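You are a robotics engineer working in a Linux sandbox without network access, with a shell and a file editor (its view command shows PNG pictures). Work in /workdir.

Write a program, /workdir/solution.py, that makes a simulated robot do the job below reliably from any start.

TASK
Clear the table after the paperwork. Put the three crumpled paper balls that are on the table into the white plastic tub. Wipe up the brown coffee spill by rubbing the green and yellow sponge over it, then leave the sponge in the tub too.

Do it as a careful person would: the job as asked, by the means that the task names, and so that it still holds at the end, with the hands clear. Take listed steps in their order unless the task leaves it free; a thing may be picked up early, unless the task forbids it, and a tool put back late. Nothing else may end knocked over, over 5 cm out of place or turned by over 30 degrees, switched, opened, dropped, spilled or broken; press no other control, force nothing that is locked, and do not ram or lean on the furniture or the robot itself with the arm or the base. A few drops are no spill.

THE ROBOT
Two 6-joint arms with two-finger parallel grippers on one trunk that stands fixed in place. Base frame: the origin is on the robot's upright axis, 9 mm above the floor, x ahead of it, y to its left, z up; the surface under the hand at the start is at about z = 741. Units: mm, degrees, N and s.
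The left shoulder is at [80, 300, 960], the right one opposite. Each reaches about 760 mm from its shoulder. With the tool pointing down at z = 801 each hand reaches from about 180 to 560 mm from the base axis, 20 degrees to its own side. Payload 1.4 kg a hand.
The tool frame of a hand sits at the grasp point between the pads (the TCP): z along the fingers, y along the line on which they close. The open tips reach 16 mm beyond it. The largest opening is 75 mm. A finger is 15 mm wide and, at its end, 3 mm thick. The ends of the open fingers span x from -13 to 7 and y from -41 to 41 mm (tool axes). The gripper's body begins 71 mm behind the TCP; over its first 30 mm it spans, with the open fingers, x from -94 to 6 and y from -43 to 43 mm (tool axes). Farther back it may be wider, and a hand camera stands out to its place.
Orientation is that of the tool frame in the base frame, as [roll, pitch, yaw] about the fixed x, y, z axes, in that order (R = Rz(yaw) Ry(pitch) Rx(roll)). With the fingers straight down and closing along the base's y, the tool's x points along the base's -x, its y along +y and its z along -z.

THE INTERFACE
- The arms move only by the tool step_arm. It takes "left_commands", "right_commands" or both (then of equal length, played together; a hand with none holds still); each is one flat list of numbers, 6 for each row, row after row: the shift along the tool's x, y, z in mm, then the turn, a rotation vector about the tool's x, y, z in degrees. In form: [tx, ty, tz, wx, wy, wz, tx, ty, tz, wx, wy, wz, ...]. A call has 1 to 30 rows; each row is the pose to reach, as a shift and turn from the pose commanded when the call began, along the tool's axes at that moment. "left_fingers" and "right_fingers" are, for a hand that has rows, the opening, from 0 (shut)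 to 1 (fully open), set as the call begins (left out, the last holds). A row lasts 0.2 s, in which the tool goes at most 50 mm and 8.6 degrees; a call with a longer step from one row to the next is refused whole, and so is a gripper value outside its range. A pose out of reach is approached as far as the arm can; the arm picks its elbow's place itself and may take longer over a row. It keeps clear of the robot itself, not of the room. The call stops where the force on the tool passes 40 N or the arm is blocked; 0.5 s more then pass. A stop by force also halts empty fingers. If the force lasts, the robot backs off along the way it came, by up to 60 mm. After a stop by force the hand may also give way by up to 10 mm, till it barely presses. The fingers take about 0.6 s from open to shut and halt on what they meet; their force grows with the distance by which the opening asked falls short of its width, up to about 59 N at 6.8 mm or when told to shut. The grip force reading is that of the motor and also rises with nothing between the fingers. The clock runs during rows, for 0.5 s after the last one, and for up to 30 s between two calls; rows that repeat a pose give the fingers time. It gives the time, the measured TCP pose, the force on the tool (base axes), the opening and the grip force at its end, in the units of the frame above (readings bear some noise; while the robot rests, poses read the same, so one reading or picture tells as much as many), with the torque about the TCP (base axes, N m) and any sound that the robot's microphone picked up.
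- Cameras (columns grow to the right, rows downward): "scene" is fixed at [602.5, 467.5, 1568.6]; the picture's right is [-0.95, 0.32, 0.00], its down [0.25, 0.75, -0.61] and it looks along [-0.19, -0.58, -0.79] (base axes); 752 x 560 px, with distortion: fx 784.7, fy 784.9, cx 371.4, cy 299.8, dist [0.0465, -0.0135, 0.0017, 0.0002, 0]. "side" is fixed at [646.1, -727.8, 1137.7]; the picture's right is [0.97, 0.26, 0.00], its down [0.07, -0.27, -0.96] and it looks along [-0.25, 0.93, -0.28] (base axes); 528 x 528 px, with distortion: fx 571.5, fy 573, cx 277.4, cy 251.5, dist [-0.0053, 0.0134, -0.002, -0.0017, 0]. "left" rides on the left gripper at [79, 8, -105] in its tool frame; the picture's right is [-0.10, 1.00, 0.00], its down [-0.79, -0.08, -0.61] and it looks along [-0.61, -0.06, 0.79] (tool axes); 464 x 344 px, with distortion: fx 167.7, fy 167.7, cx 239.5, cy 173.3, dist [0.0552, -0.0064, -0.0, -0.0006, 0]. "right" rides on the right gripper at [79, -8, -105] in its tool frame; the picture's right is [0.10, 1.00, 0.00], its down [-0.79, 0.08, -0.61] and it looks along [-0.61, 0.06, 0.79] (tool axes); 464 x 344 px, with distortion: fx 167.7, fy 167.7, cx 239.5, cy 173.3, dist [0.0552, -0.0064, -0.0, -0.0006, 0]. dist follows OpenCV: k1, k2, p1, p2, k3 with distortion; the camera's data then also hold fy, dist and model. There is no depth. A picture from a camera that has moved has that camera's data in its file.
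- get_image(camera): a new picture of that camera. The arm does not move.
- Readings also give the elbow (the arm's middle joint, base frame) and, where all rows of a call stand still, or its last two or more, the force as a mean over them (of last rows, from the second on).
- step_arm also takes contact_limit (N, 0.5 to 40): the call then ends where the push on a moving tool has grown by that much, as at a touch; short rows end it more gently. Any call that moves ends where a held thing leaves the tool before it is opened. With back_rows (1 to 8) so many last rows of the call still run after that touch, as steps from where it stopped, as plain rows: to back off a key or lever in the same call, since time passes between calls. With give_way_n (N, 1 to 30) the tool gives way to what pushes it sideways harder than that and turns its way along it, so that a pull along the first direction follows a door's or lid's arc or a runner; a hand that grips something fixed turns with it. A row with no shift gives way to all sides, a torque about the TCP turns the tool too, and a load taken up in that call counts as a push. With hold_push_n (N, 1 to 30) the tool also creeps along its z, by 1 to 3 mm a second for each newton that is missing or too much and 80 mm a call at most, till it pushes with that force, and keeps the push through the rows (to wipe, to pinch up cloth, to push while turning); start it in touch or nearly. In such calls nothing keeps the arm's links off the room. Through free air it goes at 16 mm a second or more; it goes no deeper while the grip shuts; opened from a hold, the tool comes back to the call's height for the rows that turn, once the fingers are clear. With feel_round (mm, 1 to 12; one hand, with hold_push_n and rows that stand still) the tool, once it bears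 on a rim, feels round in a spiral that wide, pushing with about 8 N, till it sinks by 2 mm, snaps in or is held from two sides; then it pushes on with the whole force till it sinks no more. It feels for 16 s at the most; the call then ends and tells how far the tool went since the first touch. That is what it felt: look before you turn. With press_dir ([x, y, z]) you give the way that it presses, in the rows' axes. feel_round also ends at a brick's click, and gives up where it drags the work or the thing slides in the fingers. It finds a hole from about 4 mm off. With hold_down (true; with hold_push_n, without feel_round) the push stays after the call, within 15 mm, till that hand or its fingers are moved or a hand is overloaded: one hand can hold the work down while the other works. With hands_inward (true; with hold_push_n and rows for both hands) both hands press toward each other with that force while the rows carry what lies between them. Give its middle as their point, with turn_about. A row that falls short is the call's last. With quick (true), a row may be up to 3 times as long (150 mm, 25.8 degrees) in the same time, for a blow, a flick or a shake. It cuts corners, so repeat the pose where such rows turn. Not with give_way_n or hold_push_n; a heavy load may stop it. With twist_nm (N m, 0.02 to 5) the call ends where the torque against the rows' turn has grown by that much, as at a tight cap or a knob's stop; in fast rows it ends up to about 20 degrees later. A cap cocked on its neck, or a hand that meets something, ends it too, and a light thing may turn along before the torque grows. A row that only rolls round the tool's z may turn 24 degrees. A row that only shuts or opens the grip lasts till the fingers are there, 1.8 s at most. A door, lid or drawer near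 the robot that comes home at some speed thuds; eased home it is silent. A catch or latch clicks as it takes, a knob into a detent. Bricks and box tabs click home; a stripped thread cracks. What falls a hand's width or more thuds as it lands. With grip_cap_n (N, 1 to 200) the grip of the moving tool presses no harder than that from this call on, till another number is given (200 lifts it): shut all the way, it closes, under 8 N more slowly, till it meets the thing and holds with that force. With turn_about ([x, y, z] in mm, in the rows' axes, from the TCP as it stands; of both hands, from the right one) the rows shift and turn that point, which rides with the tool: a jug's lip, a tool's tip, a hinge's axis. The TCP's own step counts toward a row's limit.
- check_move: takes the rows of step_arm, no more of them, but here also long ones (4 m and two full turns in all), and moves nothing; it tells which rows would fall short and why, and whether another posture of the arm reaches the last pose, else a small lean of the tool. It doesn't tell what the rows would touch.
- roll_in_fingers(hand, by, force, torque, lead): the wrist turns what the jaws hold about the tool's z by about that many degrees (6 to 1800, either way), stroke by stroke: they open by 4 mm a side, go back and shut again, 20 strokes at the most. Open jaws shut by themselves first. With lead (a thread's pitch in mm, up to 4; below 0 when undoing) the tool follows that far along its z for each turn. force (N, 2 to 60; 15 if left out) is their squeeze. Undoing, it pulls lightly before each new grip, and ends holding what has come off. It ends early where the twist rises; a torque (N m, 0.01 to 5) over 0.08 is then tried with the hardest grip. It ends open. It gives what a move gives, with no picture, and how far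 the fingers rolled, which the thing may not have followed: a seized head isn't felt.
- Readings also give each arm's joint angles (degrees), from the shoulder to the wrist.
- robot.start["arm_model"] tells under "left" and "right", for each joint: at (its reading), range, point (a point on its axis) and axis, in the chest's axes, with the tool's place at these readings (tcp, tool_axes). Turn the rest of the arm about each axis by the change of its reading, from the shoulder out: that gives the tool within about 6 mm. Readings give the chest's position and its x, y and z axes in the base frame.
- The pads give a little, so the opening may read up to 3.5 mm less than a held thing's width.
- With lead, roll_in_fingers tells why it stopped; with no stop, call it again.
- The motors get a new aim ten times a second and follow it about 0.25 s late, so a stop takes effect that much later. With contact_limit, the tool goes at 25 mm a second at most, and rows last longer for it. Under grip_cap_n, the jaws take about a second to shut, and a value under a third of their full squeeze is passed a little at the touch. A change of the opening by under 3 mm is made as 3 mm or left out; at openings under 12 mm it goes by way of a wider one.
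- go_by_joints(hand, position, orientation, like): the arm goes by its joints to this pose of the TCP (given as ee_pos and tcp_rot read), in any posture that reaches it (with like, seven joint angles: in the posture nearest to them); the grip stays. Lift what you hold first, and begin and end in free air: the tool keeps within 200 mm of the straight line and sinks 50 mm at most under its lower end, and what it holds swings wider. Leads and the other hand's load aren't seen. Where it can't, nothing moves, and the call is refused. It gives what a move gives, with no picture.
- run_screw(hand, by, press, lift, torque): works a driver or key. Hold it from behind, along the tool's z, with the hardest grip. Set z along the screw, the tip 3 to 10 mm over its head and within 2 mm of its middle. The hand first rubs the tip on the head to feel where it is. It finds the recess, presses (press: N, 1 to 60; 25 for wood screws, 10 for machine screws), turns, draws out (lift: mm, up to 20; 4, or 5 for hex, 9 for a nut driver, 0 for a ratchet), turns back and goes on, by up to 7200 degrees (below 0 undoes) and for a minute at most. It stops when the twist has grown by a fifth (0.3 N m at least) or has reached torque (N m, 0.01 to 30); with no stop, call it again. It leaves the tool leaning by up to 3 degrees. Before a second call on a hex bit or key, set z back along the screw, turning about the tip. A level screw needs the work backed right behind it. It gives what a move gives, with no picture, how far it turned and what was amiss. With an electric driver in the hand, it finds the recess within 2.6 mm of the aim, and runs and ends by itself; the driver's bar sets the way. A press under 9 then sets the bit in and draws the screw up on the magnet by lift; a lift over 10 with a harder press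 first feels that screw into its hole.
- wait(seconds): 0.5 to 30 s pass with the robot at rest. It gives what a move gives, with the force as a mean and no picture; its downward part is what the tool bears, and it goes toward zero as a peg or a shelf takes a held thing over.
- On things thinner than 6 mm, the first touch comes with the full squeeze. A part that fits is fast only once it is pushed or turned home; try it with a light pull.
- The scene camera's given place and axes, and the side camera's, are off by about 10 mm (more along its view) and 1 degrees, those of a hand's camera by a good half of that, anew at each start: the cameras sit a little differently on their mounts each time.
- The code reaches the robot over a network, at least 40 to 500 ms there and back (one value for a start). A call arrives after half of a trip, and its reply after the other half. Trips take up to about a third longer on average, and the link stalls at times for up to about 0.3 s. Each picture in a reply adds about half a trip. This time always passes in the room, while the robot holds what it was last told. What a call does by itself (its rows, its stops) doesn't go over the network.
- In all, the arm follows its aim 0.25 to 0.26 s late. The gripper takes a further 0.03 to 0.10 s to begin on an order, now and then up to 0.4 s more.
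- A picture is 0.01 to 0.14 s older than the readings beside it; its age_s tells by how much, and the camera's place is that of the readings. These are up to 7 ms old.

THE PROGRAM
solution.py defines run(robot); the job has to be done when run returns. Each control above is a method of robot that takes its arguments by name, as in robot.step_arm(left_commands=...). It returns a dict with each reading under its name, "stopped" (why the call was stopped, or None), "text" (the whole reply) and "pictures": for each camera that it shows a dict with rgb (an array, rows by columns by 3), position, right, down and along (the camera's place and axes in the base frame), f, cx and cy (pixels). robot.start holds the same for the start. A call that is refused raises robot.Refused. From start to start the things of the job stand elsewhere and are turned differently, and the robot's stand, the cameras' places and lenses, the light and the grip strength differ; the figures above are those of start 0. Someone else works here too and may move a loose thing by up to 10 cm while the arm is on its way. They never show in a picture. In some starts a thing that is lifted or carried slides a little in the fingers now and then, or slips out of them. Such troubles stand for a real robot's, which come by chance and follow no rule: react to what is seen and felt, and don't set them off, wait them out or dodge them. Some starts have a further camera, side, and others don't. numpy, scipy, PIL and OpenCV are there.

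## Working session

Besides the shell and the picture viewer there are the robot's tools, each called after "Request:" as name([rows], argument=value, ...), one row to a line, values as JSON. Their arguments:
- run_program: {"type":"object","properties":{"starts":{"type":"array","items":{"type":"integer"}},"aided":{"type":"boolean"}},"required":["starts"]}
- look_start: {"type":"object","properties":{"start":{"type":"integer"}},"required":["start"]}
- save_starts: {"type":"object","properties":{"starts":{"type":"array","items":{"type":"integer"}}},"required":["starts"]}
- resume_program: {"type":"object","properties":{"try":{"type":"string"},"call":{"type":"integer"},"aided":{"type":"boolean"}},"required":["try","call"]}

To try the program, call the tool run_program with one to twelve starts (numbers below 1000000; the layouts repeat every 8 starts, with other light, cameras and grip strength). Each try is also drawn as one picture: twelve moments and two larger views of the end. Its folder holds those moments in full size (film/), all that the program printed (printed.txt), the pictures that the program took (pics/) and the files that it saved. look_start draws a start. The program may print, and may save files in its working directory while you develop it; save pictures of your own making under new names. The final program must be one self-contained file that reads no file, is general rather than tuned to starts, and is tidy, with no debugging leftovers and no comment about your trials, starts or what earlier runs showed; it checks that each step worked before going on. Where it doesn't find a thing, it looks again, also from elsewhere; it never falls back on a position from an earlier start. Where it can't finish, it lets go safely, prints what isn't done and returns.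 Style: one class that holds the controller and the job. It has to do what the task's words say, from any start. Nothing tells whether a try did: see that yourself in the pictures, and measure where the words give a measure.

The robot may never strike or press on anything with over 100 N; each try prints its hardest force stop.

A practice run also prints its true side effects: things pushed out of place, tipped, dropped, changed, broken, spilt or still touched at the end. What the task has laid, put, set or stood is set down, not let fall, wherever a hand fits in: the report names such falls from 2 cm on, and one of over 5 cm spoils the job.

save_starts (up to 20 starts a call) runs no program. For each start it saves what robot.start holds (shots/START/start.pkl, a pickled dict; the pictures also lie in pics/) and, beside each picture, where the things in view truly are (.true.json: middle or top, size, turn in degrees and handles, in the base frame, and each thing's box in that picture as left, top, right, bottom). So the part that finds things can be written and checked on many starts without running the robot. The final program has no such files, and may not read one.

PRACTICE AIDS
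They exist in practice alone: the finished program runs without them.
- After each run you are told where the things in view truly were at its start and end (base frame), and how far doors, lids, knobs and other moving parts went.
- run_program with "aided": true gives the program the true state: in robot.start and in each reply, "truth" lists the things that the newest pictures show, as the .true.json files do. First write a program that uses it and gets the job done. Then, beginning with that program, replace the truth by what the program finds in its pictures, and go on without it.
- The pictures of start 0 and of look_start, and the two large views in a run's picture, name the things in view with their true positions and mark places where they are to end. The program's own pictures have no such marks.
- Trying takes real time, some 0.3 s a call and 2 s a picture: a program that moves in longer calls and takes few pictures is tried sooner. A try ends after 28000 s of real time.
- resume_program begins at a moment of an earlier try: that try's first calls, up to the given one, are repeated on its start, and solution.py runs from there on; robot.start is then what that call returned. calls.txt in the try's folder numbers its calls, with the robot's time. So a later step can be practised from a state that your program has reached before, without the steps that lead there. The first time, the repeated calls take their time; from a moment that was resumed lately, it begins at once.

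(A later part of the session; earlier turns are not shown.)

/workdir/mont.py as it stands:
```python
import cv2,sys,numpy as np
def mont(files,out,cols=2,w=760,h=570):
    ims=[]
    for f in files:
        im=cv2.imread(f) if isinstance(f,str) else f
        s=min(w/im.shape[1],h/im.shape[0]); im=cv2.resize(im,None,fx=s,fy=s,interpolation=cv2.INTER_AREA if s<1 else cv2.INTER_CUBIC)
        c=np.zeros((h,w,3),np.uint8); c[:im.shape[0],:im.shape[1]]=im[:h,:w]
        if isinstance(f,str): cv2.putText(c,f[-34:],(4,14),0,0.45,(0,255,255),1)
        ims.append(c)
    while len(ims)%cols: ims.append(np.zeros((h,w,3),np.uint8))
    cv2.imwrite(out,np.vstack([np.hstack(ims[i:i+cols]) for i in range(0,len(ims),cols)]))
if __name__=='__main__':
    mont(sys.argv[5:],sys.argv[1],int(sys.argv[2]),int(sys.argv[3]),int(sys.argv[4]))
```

View /workdir/v/a.png

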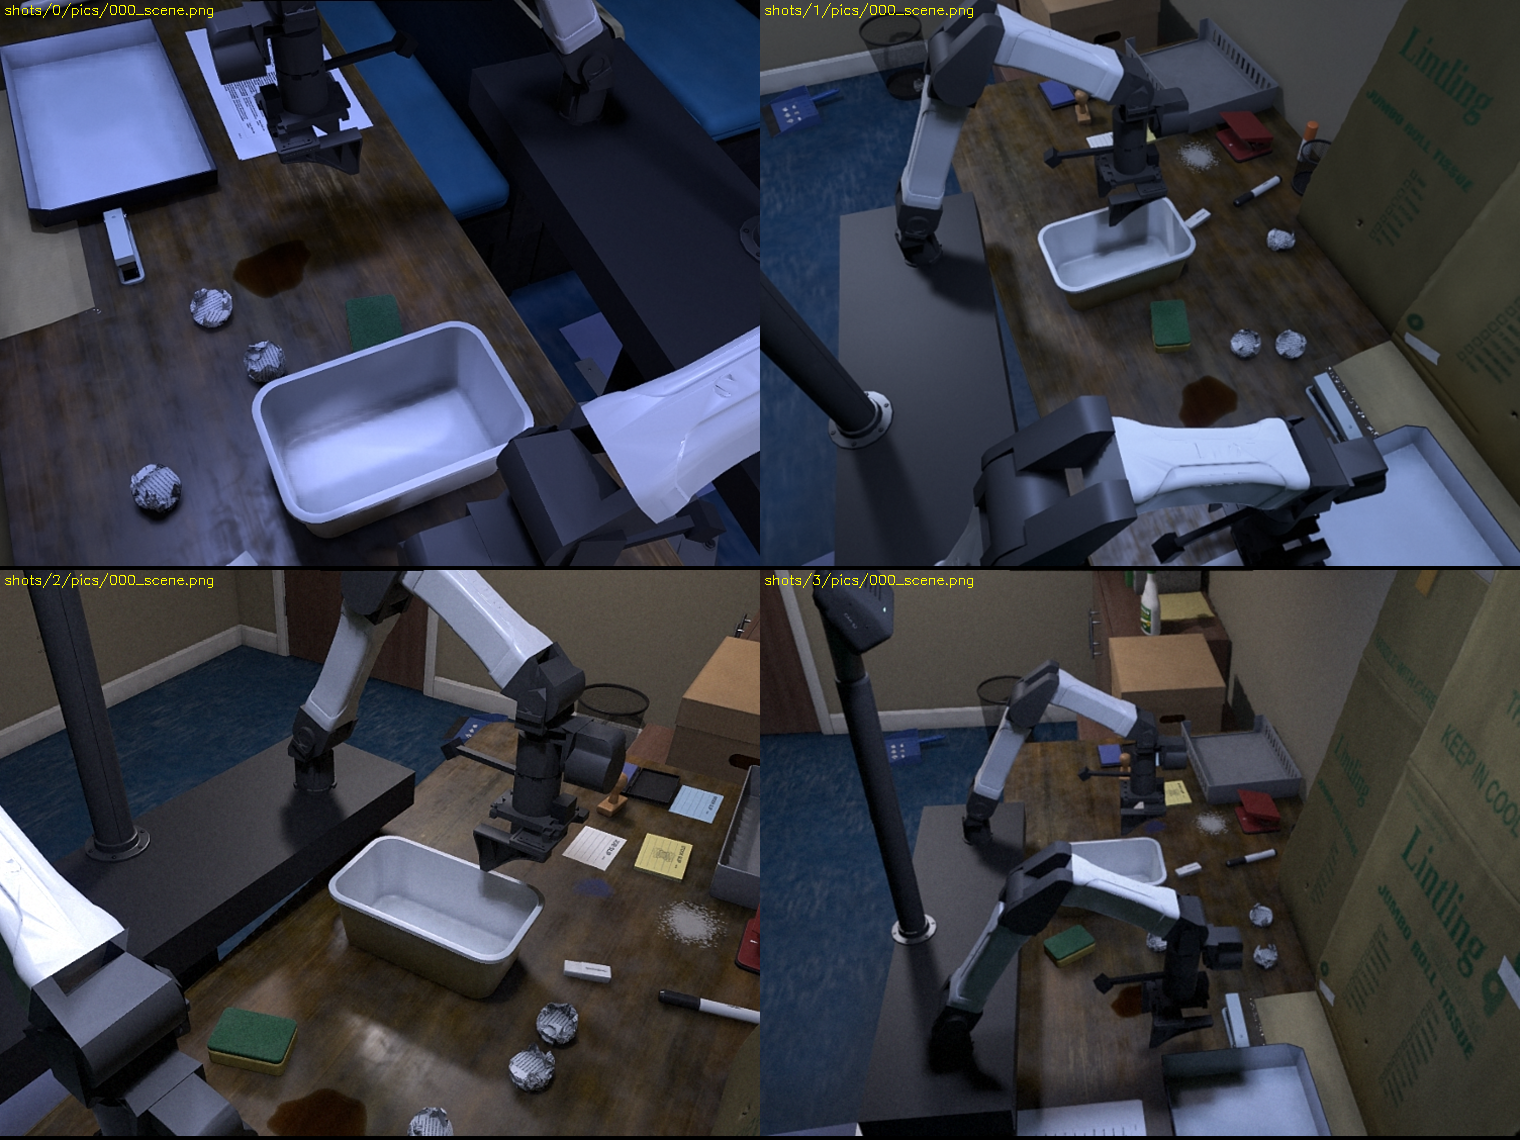

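View /workdir/v/b.png

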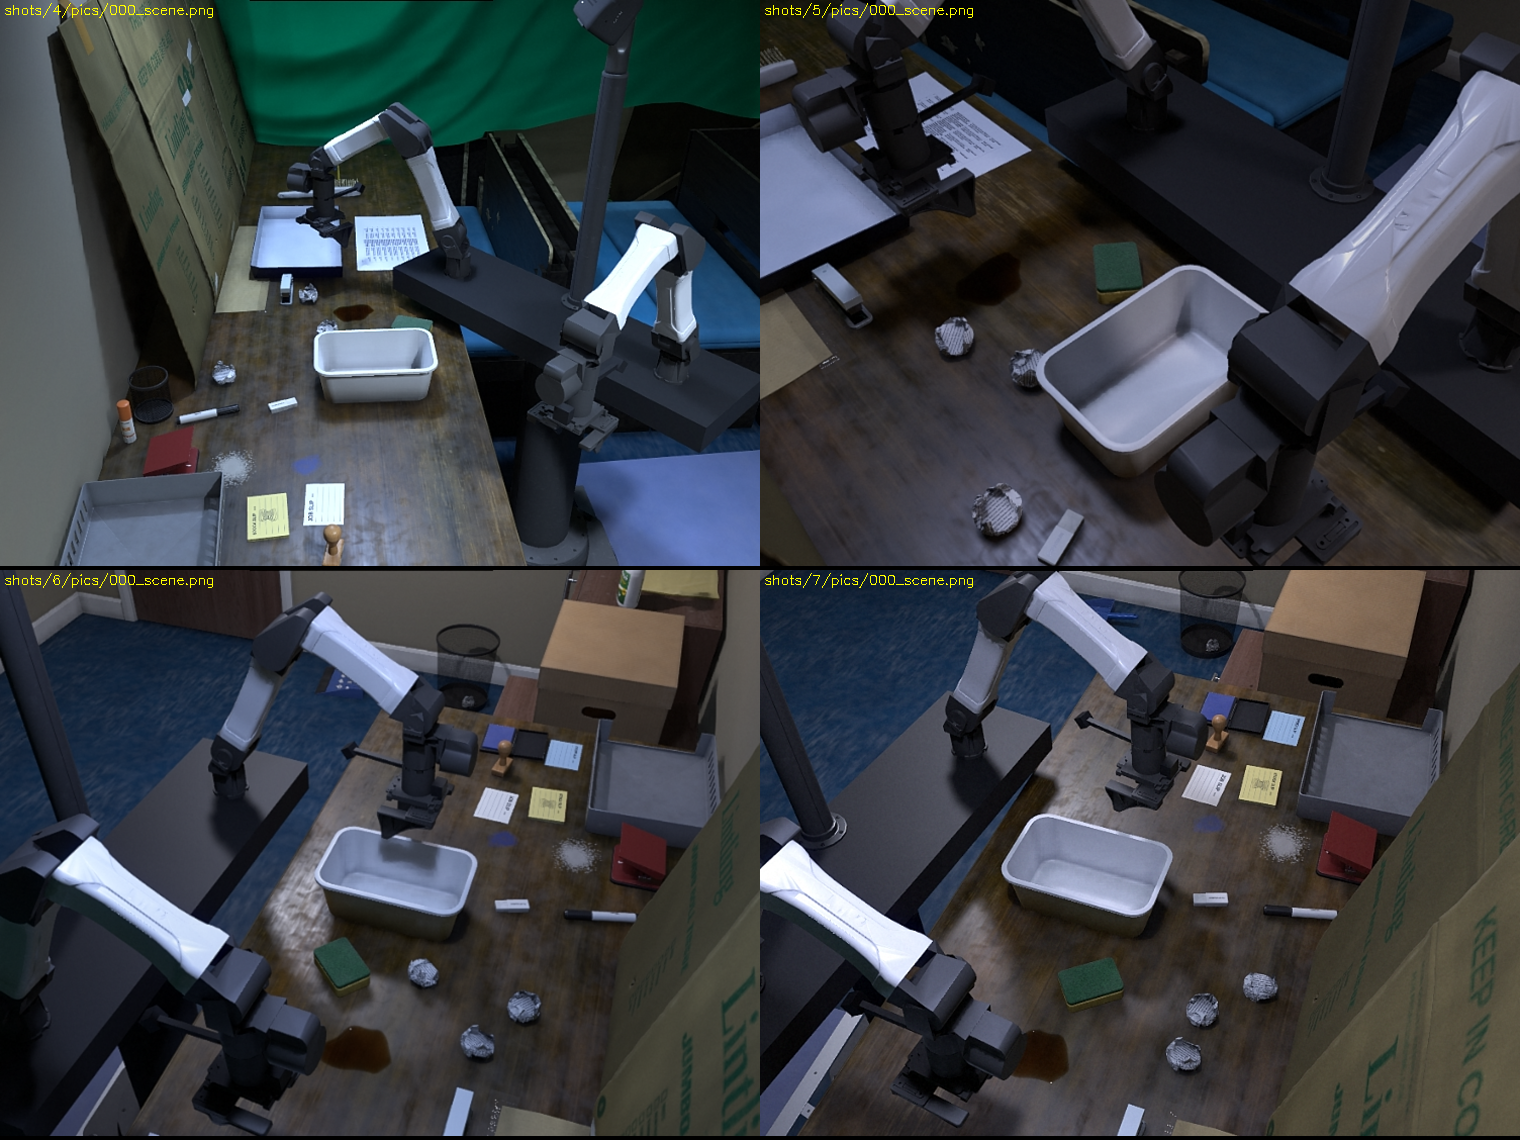

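```bash
cd /workdir; python3 mont.py v/a.png 3 600 450 shots/{8,9,10,11,12,13,14,15,16,17,18,19}/pics/000_scene.png; python3 mont.py v/b.png 4 440 440 shots/{0,1,2,3,4,5,6,7,8,9,10,11}/pics/000_side.png;  python3 mont.py v/c.png 4 464 344 shots/{0,1,2,3,4,5,6,9}/pics/000_{right,left}.png
```

```text
(no output)
```

View /workdir/v/a.png

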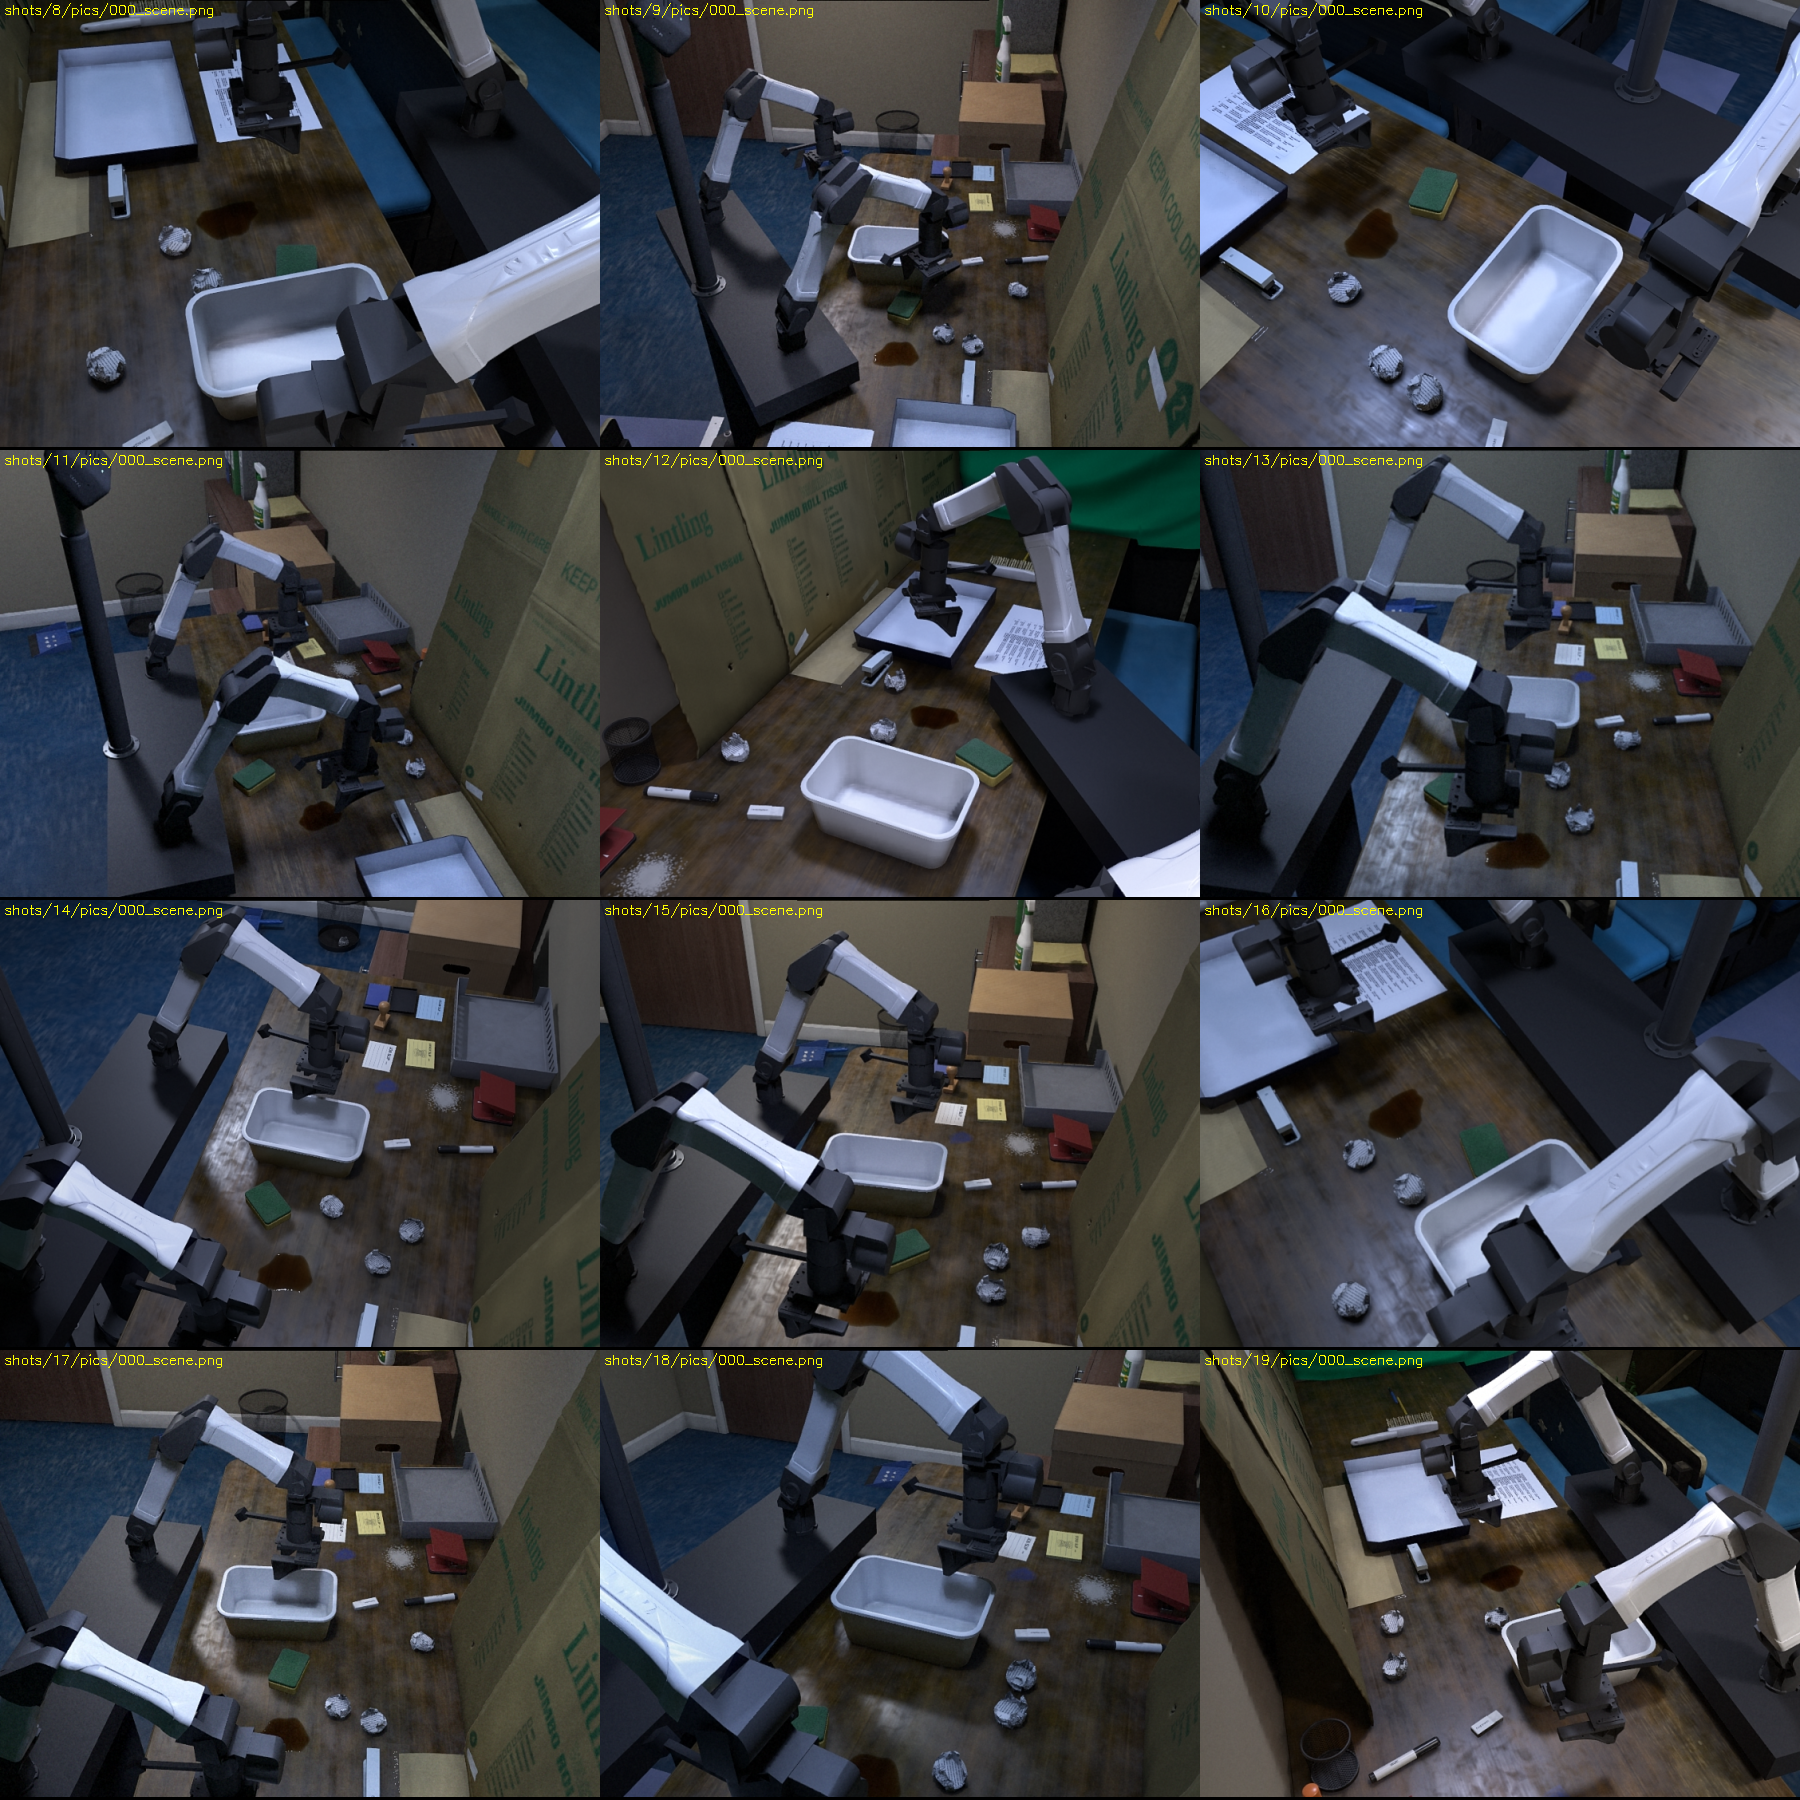

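View /workdir/v/b.png

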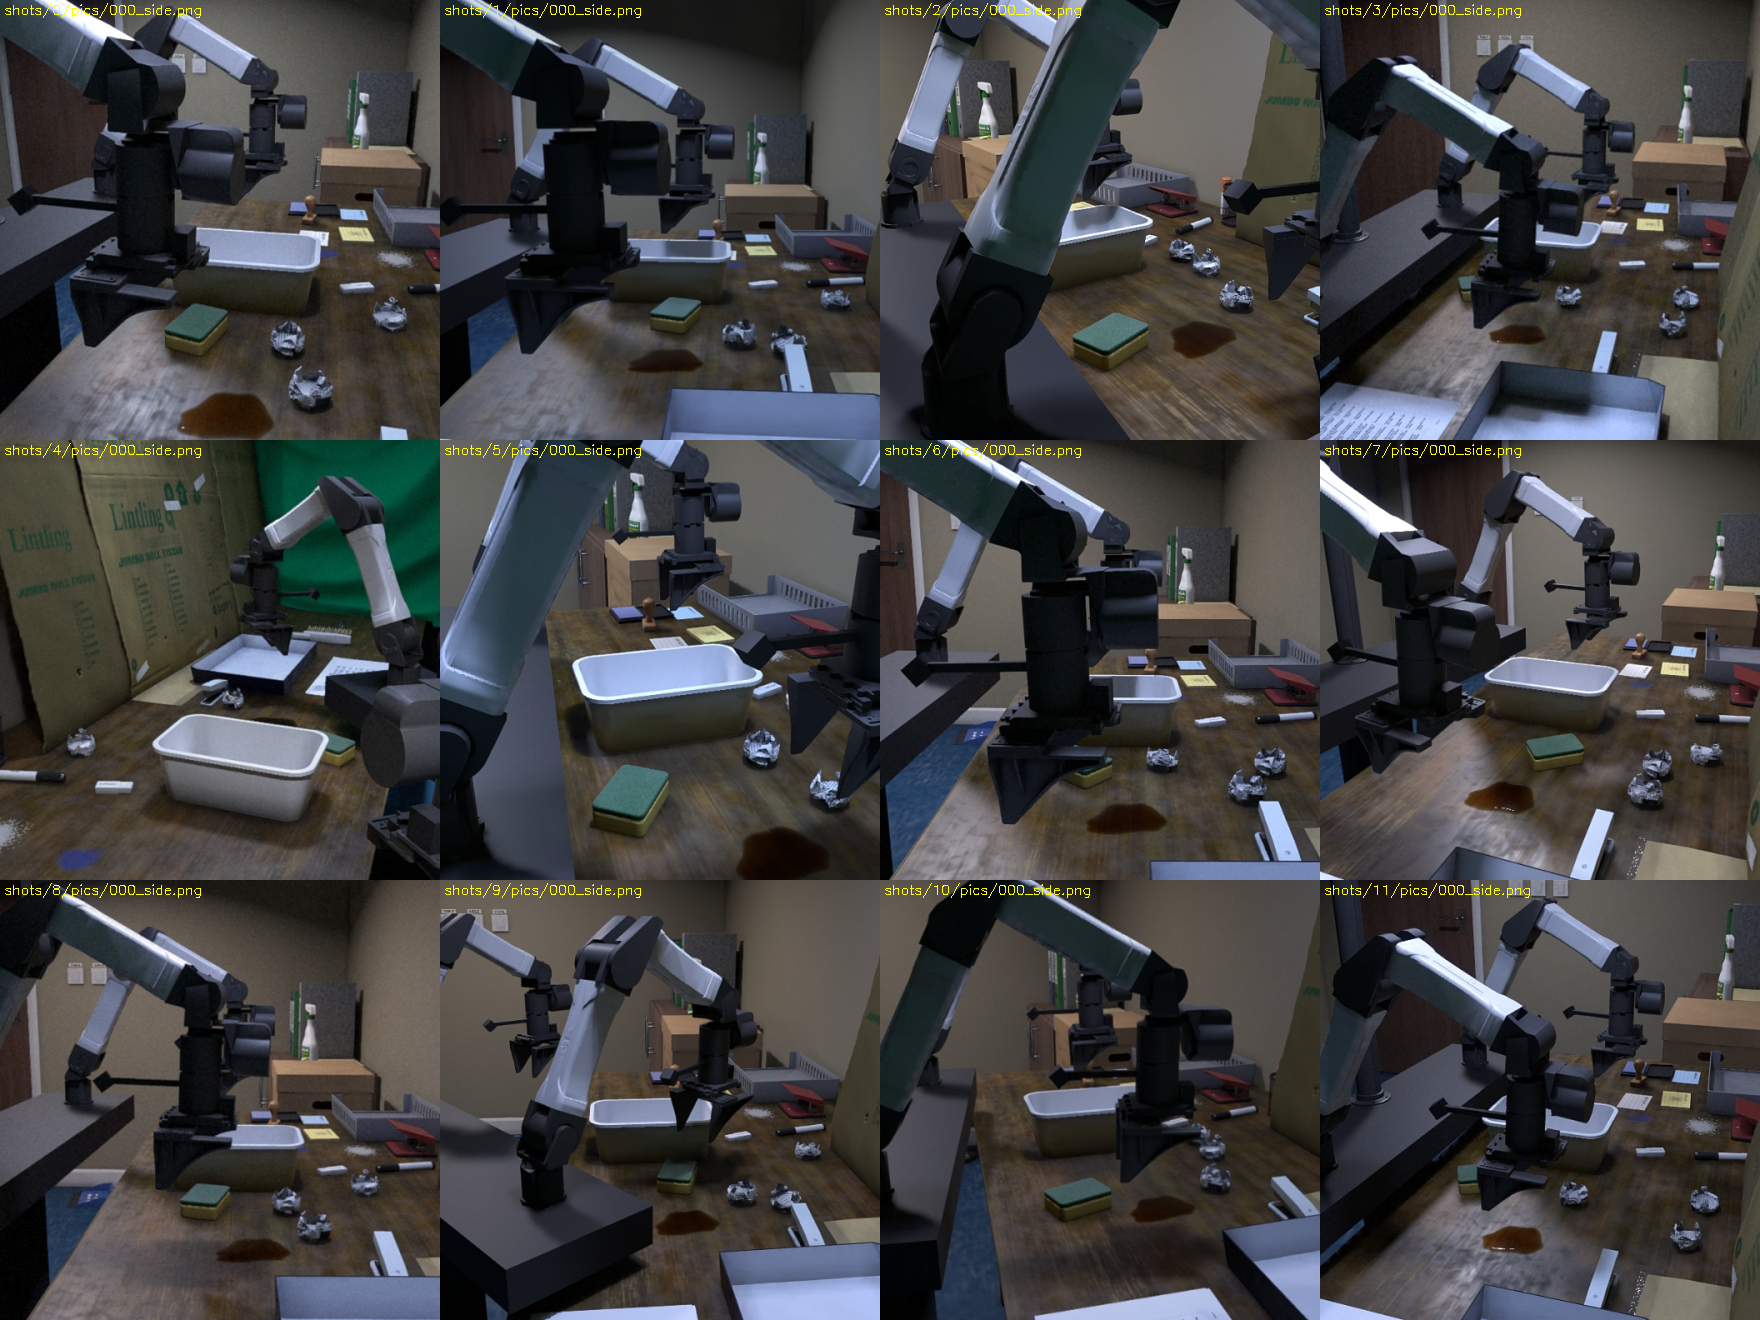

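View /workdir/v/c.png

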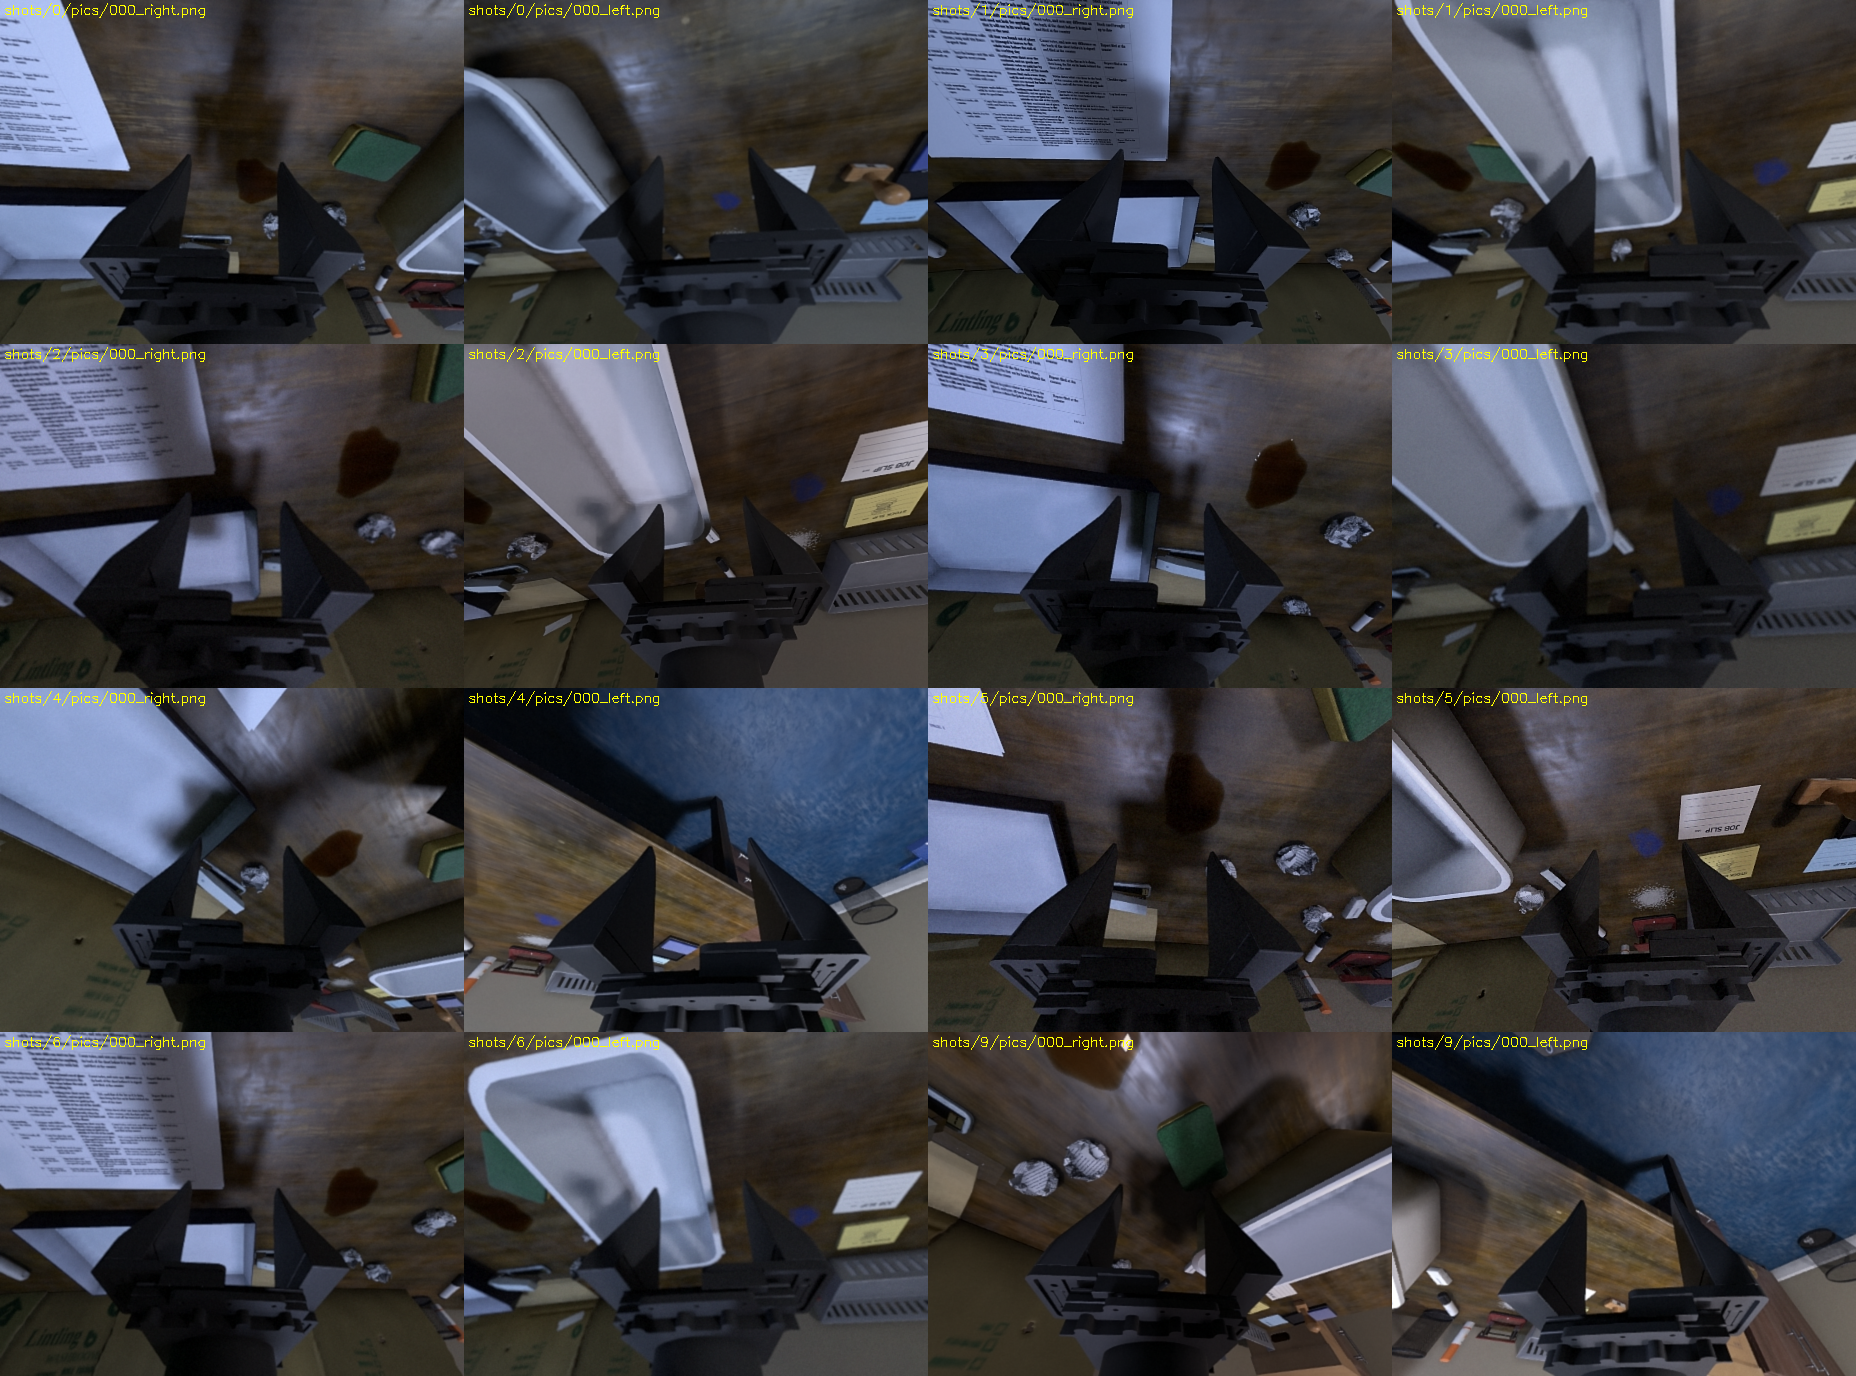

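Request:
save_starts(starts=[20,21,22,23,24,25,26,27,28,29,30,31,32,33,34,35,36,37,38,39])

```text
shots/20: start.pkl, pics/000_scene.true.json, pics/000_right.true.json, pics/000_left.true.json, pics/000_side.true.json
shots/21: start.pkl, pics/000_scene.true.json, pics/000_right.true.json, pics/000_left.true.json, pics/000_side.true.json
shots/22: start.pkl, pics/000_scene.true.json, pics/000_right.true.json, pics/000_left.true.json, pics/000_side.true.json
shots/23: start.pkl, pics/000_scene.true.json, pics/000_right.true.json, pics/000_left.true.json, pics/000_side.true.json
shots/24: start.pkl, pics/000_scene.true.json, pics/000_right.true.json, pics/000_left.true.json, pics/000_side.true.json
shots/25: start.pkl, pics/000_scene.true.json, pics/000_right.true.json, pics/000_left.true.json, pics/000_side.true.json
shots/26: start.pkl, pics/000_scene.true.json, pics/000_right.true.json, pics/000_left.true.json, pics/000_side.true.json
shots/27: start.pkl, pics/000_scene.true.json, pics/000_right.true.json, pics/000_left.true.json, pics/000_side.true.json
shots/28: start.pkl, pics/000_scene.true.json, pics/000_right.true.json, pics/000_left.true.json, pics/000_side.true.json
shots/29: start.pkl, pics/000_scene.true.json, pics/000_right.true.json, pics/000_left.true.json, pics/000_side.true.json
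shots/30: start.pkl, pics/000_scene.true.json, pics/000_right.true.json, pics/000_left.true.json, pics/000_side.true.json
shots/31: start.pkl, pics/000_scene.true.json, pics/000_right.true.json, pics/000_left.true.json, pics/000_side.true.json
shots/32: start.pkl, pics/000_scene.true.json, pics/000_right.true.json, pics/000_left.true.json, pics/000_side.true.json
shots/33: start.pkl, pics/000_scene.true.json, pics/000_right.true.json, pics/000_left.true.json, pics/000_side.true.json
shots/34: start.pkl, pics/000_scene.true.json, pics/000_right.true.json, pics/000_left.true.json, pics/000_side.true.json
shots/35: start.pkl, pics/000_scene.true.json, pics/000_right.true.json, pics/000_left.true.json, pics/000_side.true.json
shots/36: start.pkl, pics/000_scene.true.json, pics/000_right.true.json, pics/000_left.true.json, pics/000_side.true.json
shots/37: start.pkl, pics/000_scene.true.json, pics/000_right.true.json, pics/000_left.true.json, pics/000_side.true.json
shots/38: start.pkl, pics/000_scene.true.json, pics/000_right.true.json, pics/000_left.true.json, pics/000_side.true.json
shots/39: start.pkl, pics/000_scene.true.json, pics/000_right.true.json, pics/000_left.true.json, pics/000_side.true.json
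```

```bash
cd /workdir; cat > common.py <<'E'
import json,glob,pickle,numpy as np,os
def truth(s):
    th={}
    for f in glob.glob(f'shots/{s}/pics/*.true.json'):
        for t in json.load(open(f))['things']:
            th[(t['name'],tuple(t['centre']))]=t
    return list(th.values())
def start(s): return pickle.load(open(f'shots/{s}/start.pkl','rb'))
def allstarts(): return sorted(int(x) for x in os.listdir('shots'))
E
cat > lst2.py <<'E'
from common import *
import sys
for s in sorted(allstarts(),key=lambda s:(s%8,s)):
    if s<int(sys.argv[1]): continue
    d=start(s);T=truth(s)
    tub=[t for t in T if t['name']=='white tub'][0]
    sp=[t for t in T if t['name']=='sponge']
    bs=[t['centre'][:2] for t in T if t['name']=='paper ball']
    r=lambda p:'%d/%d'%(np.hypot(p[0]-60,p[1]-300),np.hypot(p[0]-60,p[1]+300))
    print(s%8,s,len(d['pictures']),'tub',tub['centre'][:2],tub['yaw'],tub['foot_top_z'][0],r(tub['centre']),'sp',[r(t['centre']) for t in sp],'balls',[r(b) for b in bs],np.round(d['left_ee_pos']).astype(int),np.round(d['right_ee_pos']).astype(int), np.round(d['right_tcp_rot'][2]))
E
python3 lst2.py 0
python3 - <<'E'
import cv2,numpy as np
from mont import mont
def crop(f,x0,y0,x1,y1):
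    im=cv2.imread(f)[y0:y1,x0:x1]
    return (255*(im/255.)**0.5).astype(np.uint8)
mont([crop('shots/0/pics/000_side.png',0,100,330,430),crop('shots/6/pics/000_side.png',20,120,380,480),crop('shots/2/pics/000_scene.png',420,90,640,310),crop('shots/8/pics/000_side.png',90,90,390,390),crop('shots/9/pics/000_side.png',230,110,430,310),crop('shots/5/pics/000_scene.png',10,0,250,240)],'v/a.png',3,600,600)
E
```

```text
0 0 4 tub [460.0, 64.0] -176.0 741.0 464/540 sp ['538/418'] balls ['743/559', '641/545', '710/731'] [397 299 886] [ 398 -303  884] 180.0
0 8 4 tub [460.0, 64.0] -176.0 748.0 464/540 sp ['538/418'] balls ['743/559', '641/545', '710/731'] [398 303 885] [ 398 -303  885] 180.0
0 16 4 tub [353.0, 157.0] -176.0 756.0 326/542 sp ['397/393'] balls ['601/483', '500/498', '578/690'] [397 300 886] [ 398 -299  884] -179.0
0 24 4 tub [353.0, 157.0] -176.0 752.0 326/542 sp ['397/393'] balls ['601/483', '500/498', '578/690'] [397 297 886] [ 398 -299  884] -179.0
0 32 4 tub [406.0, 110.0] -176.0 759.0 394/536 sp ['468/400'] balls ['673/518', '571/517', '643/707'] [397 301 885] [ 398 -303  884] -180.0
1 1 4 tub [402.0, 252.0] -173.0 741.0 345/649 sp ['449/558'] balls ['667/663', '589/607', '686/865'] [398 300 884] [ 397 -303  884] 180.0
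1 9 4 tub [462.0, -106.0] 142.0 760.0 571/446 sp ['648/331'] balls ['863/432', '784/374', '913/632'] [398 300 885] [ 396 -298  884] -179.0
1 17 4 tub [402.0, 252.0] -173.0 740.0 345/649 sp ['449/558'] balls ['667/663', '589/607', '686/865'] [397 298 884] [ 396 -300  884] -180.0
1 25 4 tub [462.0, -106.0] 142.0 756.0 571/446 sp ['648/331'] balls ['863/432', '784/374', '913/632'] [398 301 885] [ 396 -298  884] -179.0
1 33 4 tub [402.0, 252.0] -173.0 743.0 345/649 sp ['449/558'] balls ['667/663', '589/607', '686/865'] [397 297 885] [ 397 -303  884] 180.0
2 2 4 tub [354.0, 214.0] -174.0 742.0 306/592 sp ['441/319'] balls ['583/534', '523/698', '551/651'] [396 301 885] [ 398 -300  886] -180.0
2 10 4 tub [413.0, 119.0] -174.0 754.0 396/547 sp ['553/316'] balls ['689/553', '607/685', '644/650'] [396 303 887] [ 398 -302  885] -180.0
2 18 4 tub [354.0, 214.0] -174.0 749.0 306/592 sp ['441/319'] balls ['583/534', '523/698', '551/651'] [396 298 885] [ 398 -300  886] -180.0
2 26 4 tub [413.0, 119.0] -174.0 755.0 396/547 sp ['553/316'] balls ['689/553', '607/685', '644/650'] [396 299 886] [ 398 -301  885] -180.0
2 34 4 tub [513.0, 129.0] -174.0 752.0 484/623 sp ['603/411'] balls ['762/651', '699/775', '731/744'] [396 298 886] [ 398 -299  884] -179.0
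3 3 4 tub [344.0, 187.0] -178.0 752.0 305/563 sp ['346/374'] balls ['702/660', '484/502', '664/730'] [397 300 886] [ 399 -299  885] -179.0
3 11 4 tub [347.0, 87.0] -178.0 745.0 357/481 sp ['433/297'] balls ['759/632', '551/449', '708/687'] [398 303 886] [ 399 -300  885] -180.0
3 19 4 tub [347.0, 87.0] -178.0 745.0 357/481 sp ['433/297'] balls ['759/632', '551/449', '708/687'] [397 300 886] [ 399 -303  885] 180.0
3 27 4 tub [395.0, 139.0] -178.0 753.0 371/552 sp ['416/368'] balls ['771/692', '554/517', '730/753'] [398 303 886] [ 399 -303  885] -180.0
3 35 4 tub [347.0, 87.0] -178.0 750.0 357/481 sp ['433/297'] balls ['759/632', '551/449', '708/687'] [398 303 886] [ 399 -300  885] -180.0
4 4 4 tub [440.0, -201.0] 141.0 744.0 628/392 sp ['617/168'] balls ['937/395', '803/353', '978/639'] [393 303 888] [ 188 -628  882] 180.0
4 12 4 tub [440.0, -201.0] 141.0 744.0 628/392 sp ['617/168'] balls ['937/395', '803/353', '978/639'] [393 298 888] [ 188 -628  882] 180.0
4 20 4 tub [440.0, -201.0] 141.0 745.0 628/392 sp ['617/168'] balls ['937/395', '803/353', '978/639'] [393 303 889] [ 188 -628  881] 180.0
4 28 4 tub [440.0, -201.0] 141.0 746.0 628/392 sp ['617/168'] balls ['937/395', '803/353', '978/639'] [393 303 888] [ 188 -628  881] 180.0
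4 36 4 tub [440.0, -201.0] 141.0 744.0 628/392 sp ['617/168'] balls ['937/395', '803/353', '978/639'] [393 300 889] [ 188 -628  882] 180.0
5 5 4 tub [333.0, 55.0] -177.0 743.0 366/447 sp ['480/241'] balls ['646/443', '534/441', '566/631'] [397 302 886] [ 398 -301  884] -180.0
5 13 4 tub [431.0, 111.0] -177.0 747.0 416/553 sp ['480/352'] balls ['678/551', '574/552', '637/742'] [397 303 886] [ 398 -301  885] -180.0
5 21 4 tub [431.0, 111.0] -177.0 744.0 416/553 sp ['480/352'] balls ['678/551', '574/552', '637/742'] [397 301 885] [ 398 -299  884] -179.0
5 29 4 tub [378.0, 158.0] -177.0 754.0 348/557 sp ['411/344'] balls ['607/519', '505/535', '575/729'] [397 297 886] [ 398 -301  885] -180.0
5 37 4 tub [431.0, 111.0] -177.0 747.0 416/553 sp ['480/352'] balls ['678/551', '574/552', '637/742'] [396 303 885] [ 398 -303  885] 180.0
6 6 4 tub [433.0, 224.0] -177.0 742.0 380/643 sp ['430/482'] balls ['683/662', '691/751', '527/609'] [397 299 886] [ 396 -303  884] -180.0
6 14 4 tub [433.0, 224.0] -177.0 743.0 380/643 sp ['430/482'] balls ['683/662', '691/751', '527/609'] [397 300 885] [ 396 -303  884] -180.0
6 22 4 tub [433.0, 224.0] -177.0 743.0 380/643 sp ['430/482'] balls ['683/662', '691/751', '527/609'] [397 299 885] [ 396 -303  884] -180.0
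6 30 4 tub [433.0, 224.0] -177.0 748.0 380/643 sp ['430/482'] balls ['683/662', '691/751', '527/609'] [397 303 885] [ 396 -303  885] 180.0
6 38 4 tub [433.0, 224.0] -177.0 744.0 380/643 sp ['430/482'] balls ['683/662', '691/751', '527/609'] [397 299 885] [ 396 -303  884] -180.0
7 7 4 tub [393.0, 151.0] -174.0 745.0 364/560 sp ['532/509'] balls ['715/652', '671/684', '705/784'] [396 300 885] [ 399 -303  884] 180.0
7 15 4 tub [393.0, 151.0] -174.0 746.0 364/560 sp ['532/509'] balls ['715/652', '671/684', '705/784'] [397 299 885] [ 399 -303  885] 180.0
7 23 4 tub [393.0, 151.0] -174.0 749.0 364/560 sp ['532/509'] balls ['715/652', '671/684', '705/784'] [396 300 886] [ 400 -299  885] -180.0
7 31 4 tub [393.0, 151.0] -174.0 748.0 364/560 sp ['532/509'] balls ['715/652', '671/684', '705/784'] [396 300 886] [ 400 -301  885] 180.0
7 39 4 tub [393.0, 151.0] -174.0 752.0 364/560 sp ['532/509'] balls ['715/652', '671/684', '705/784'] [396 298 886] [ 399 -302  885] 180.0
```

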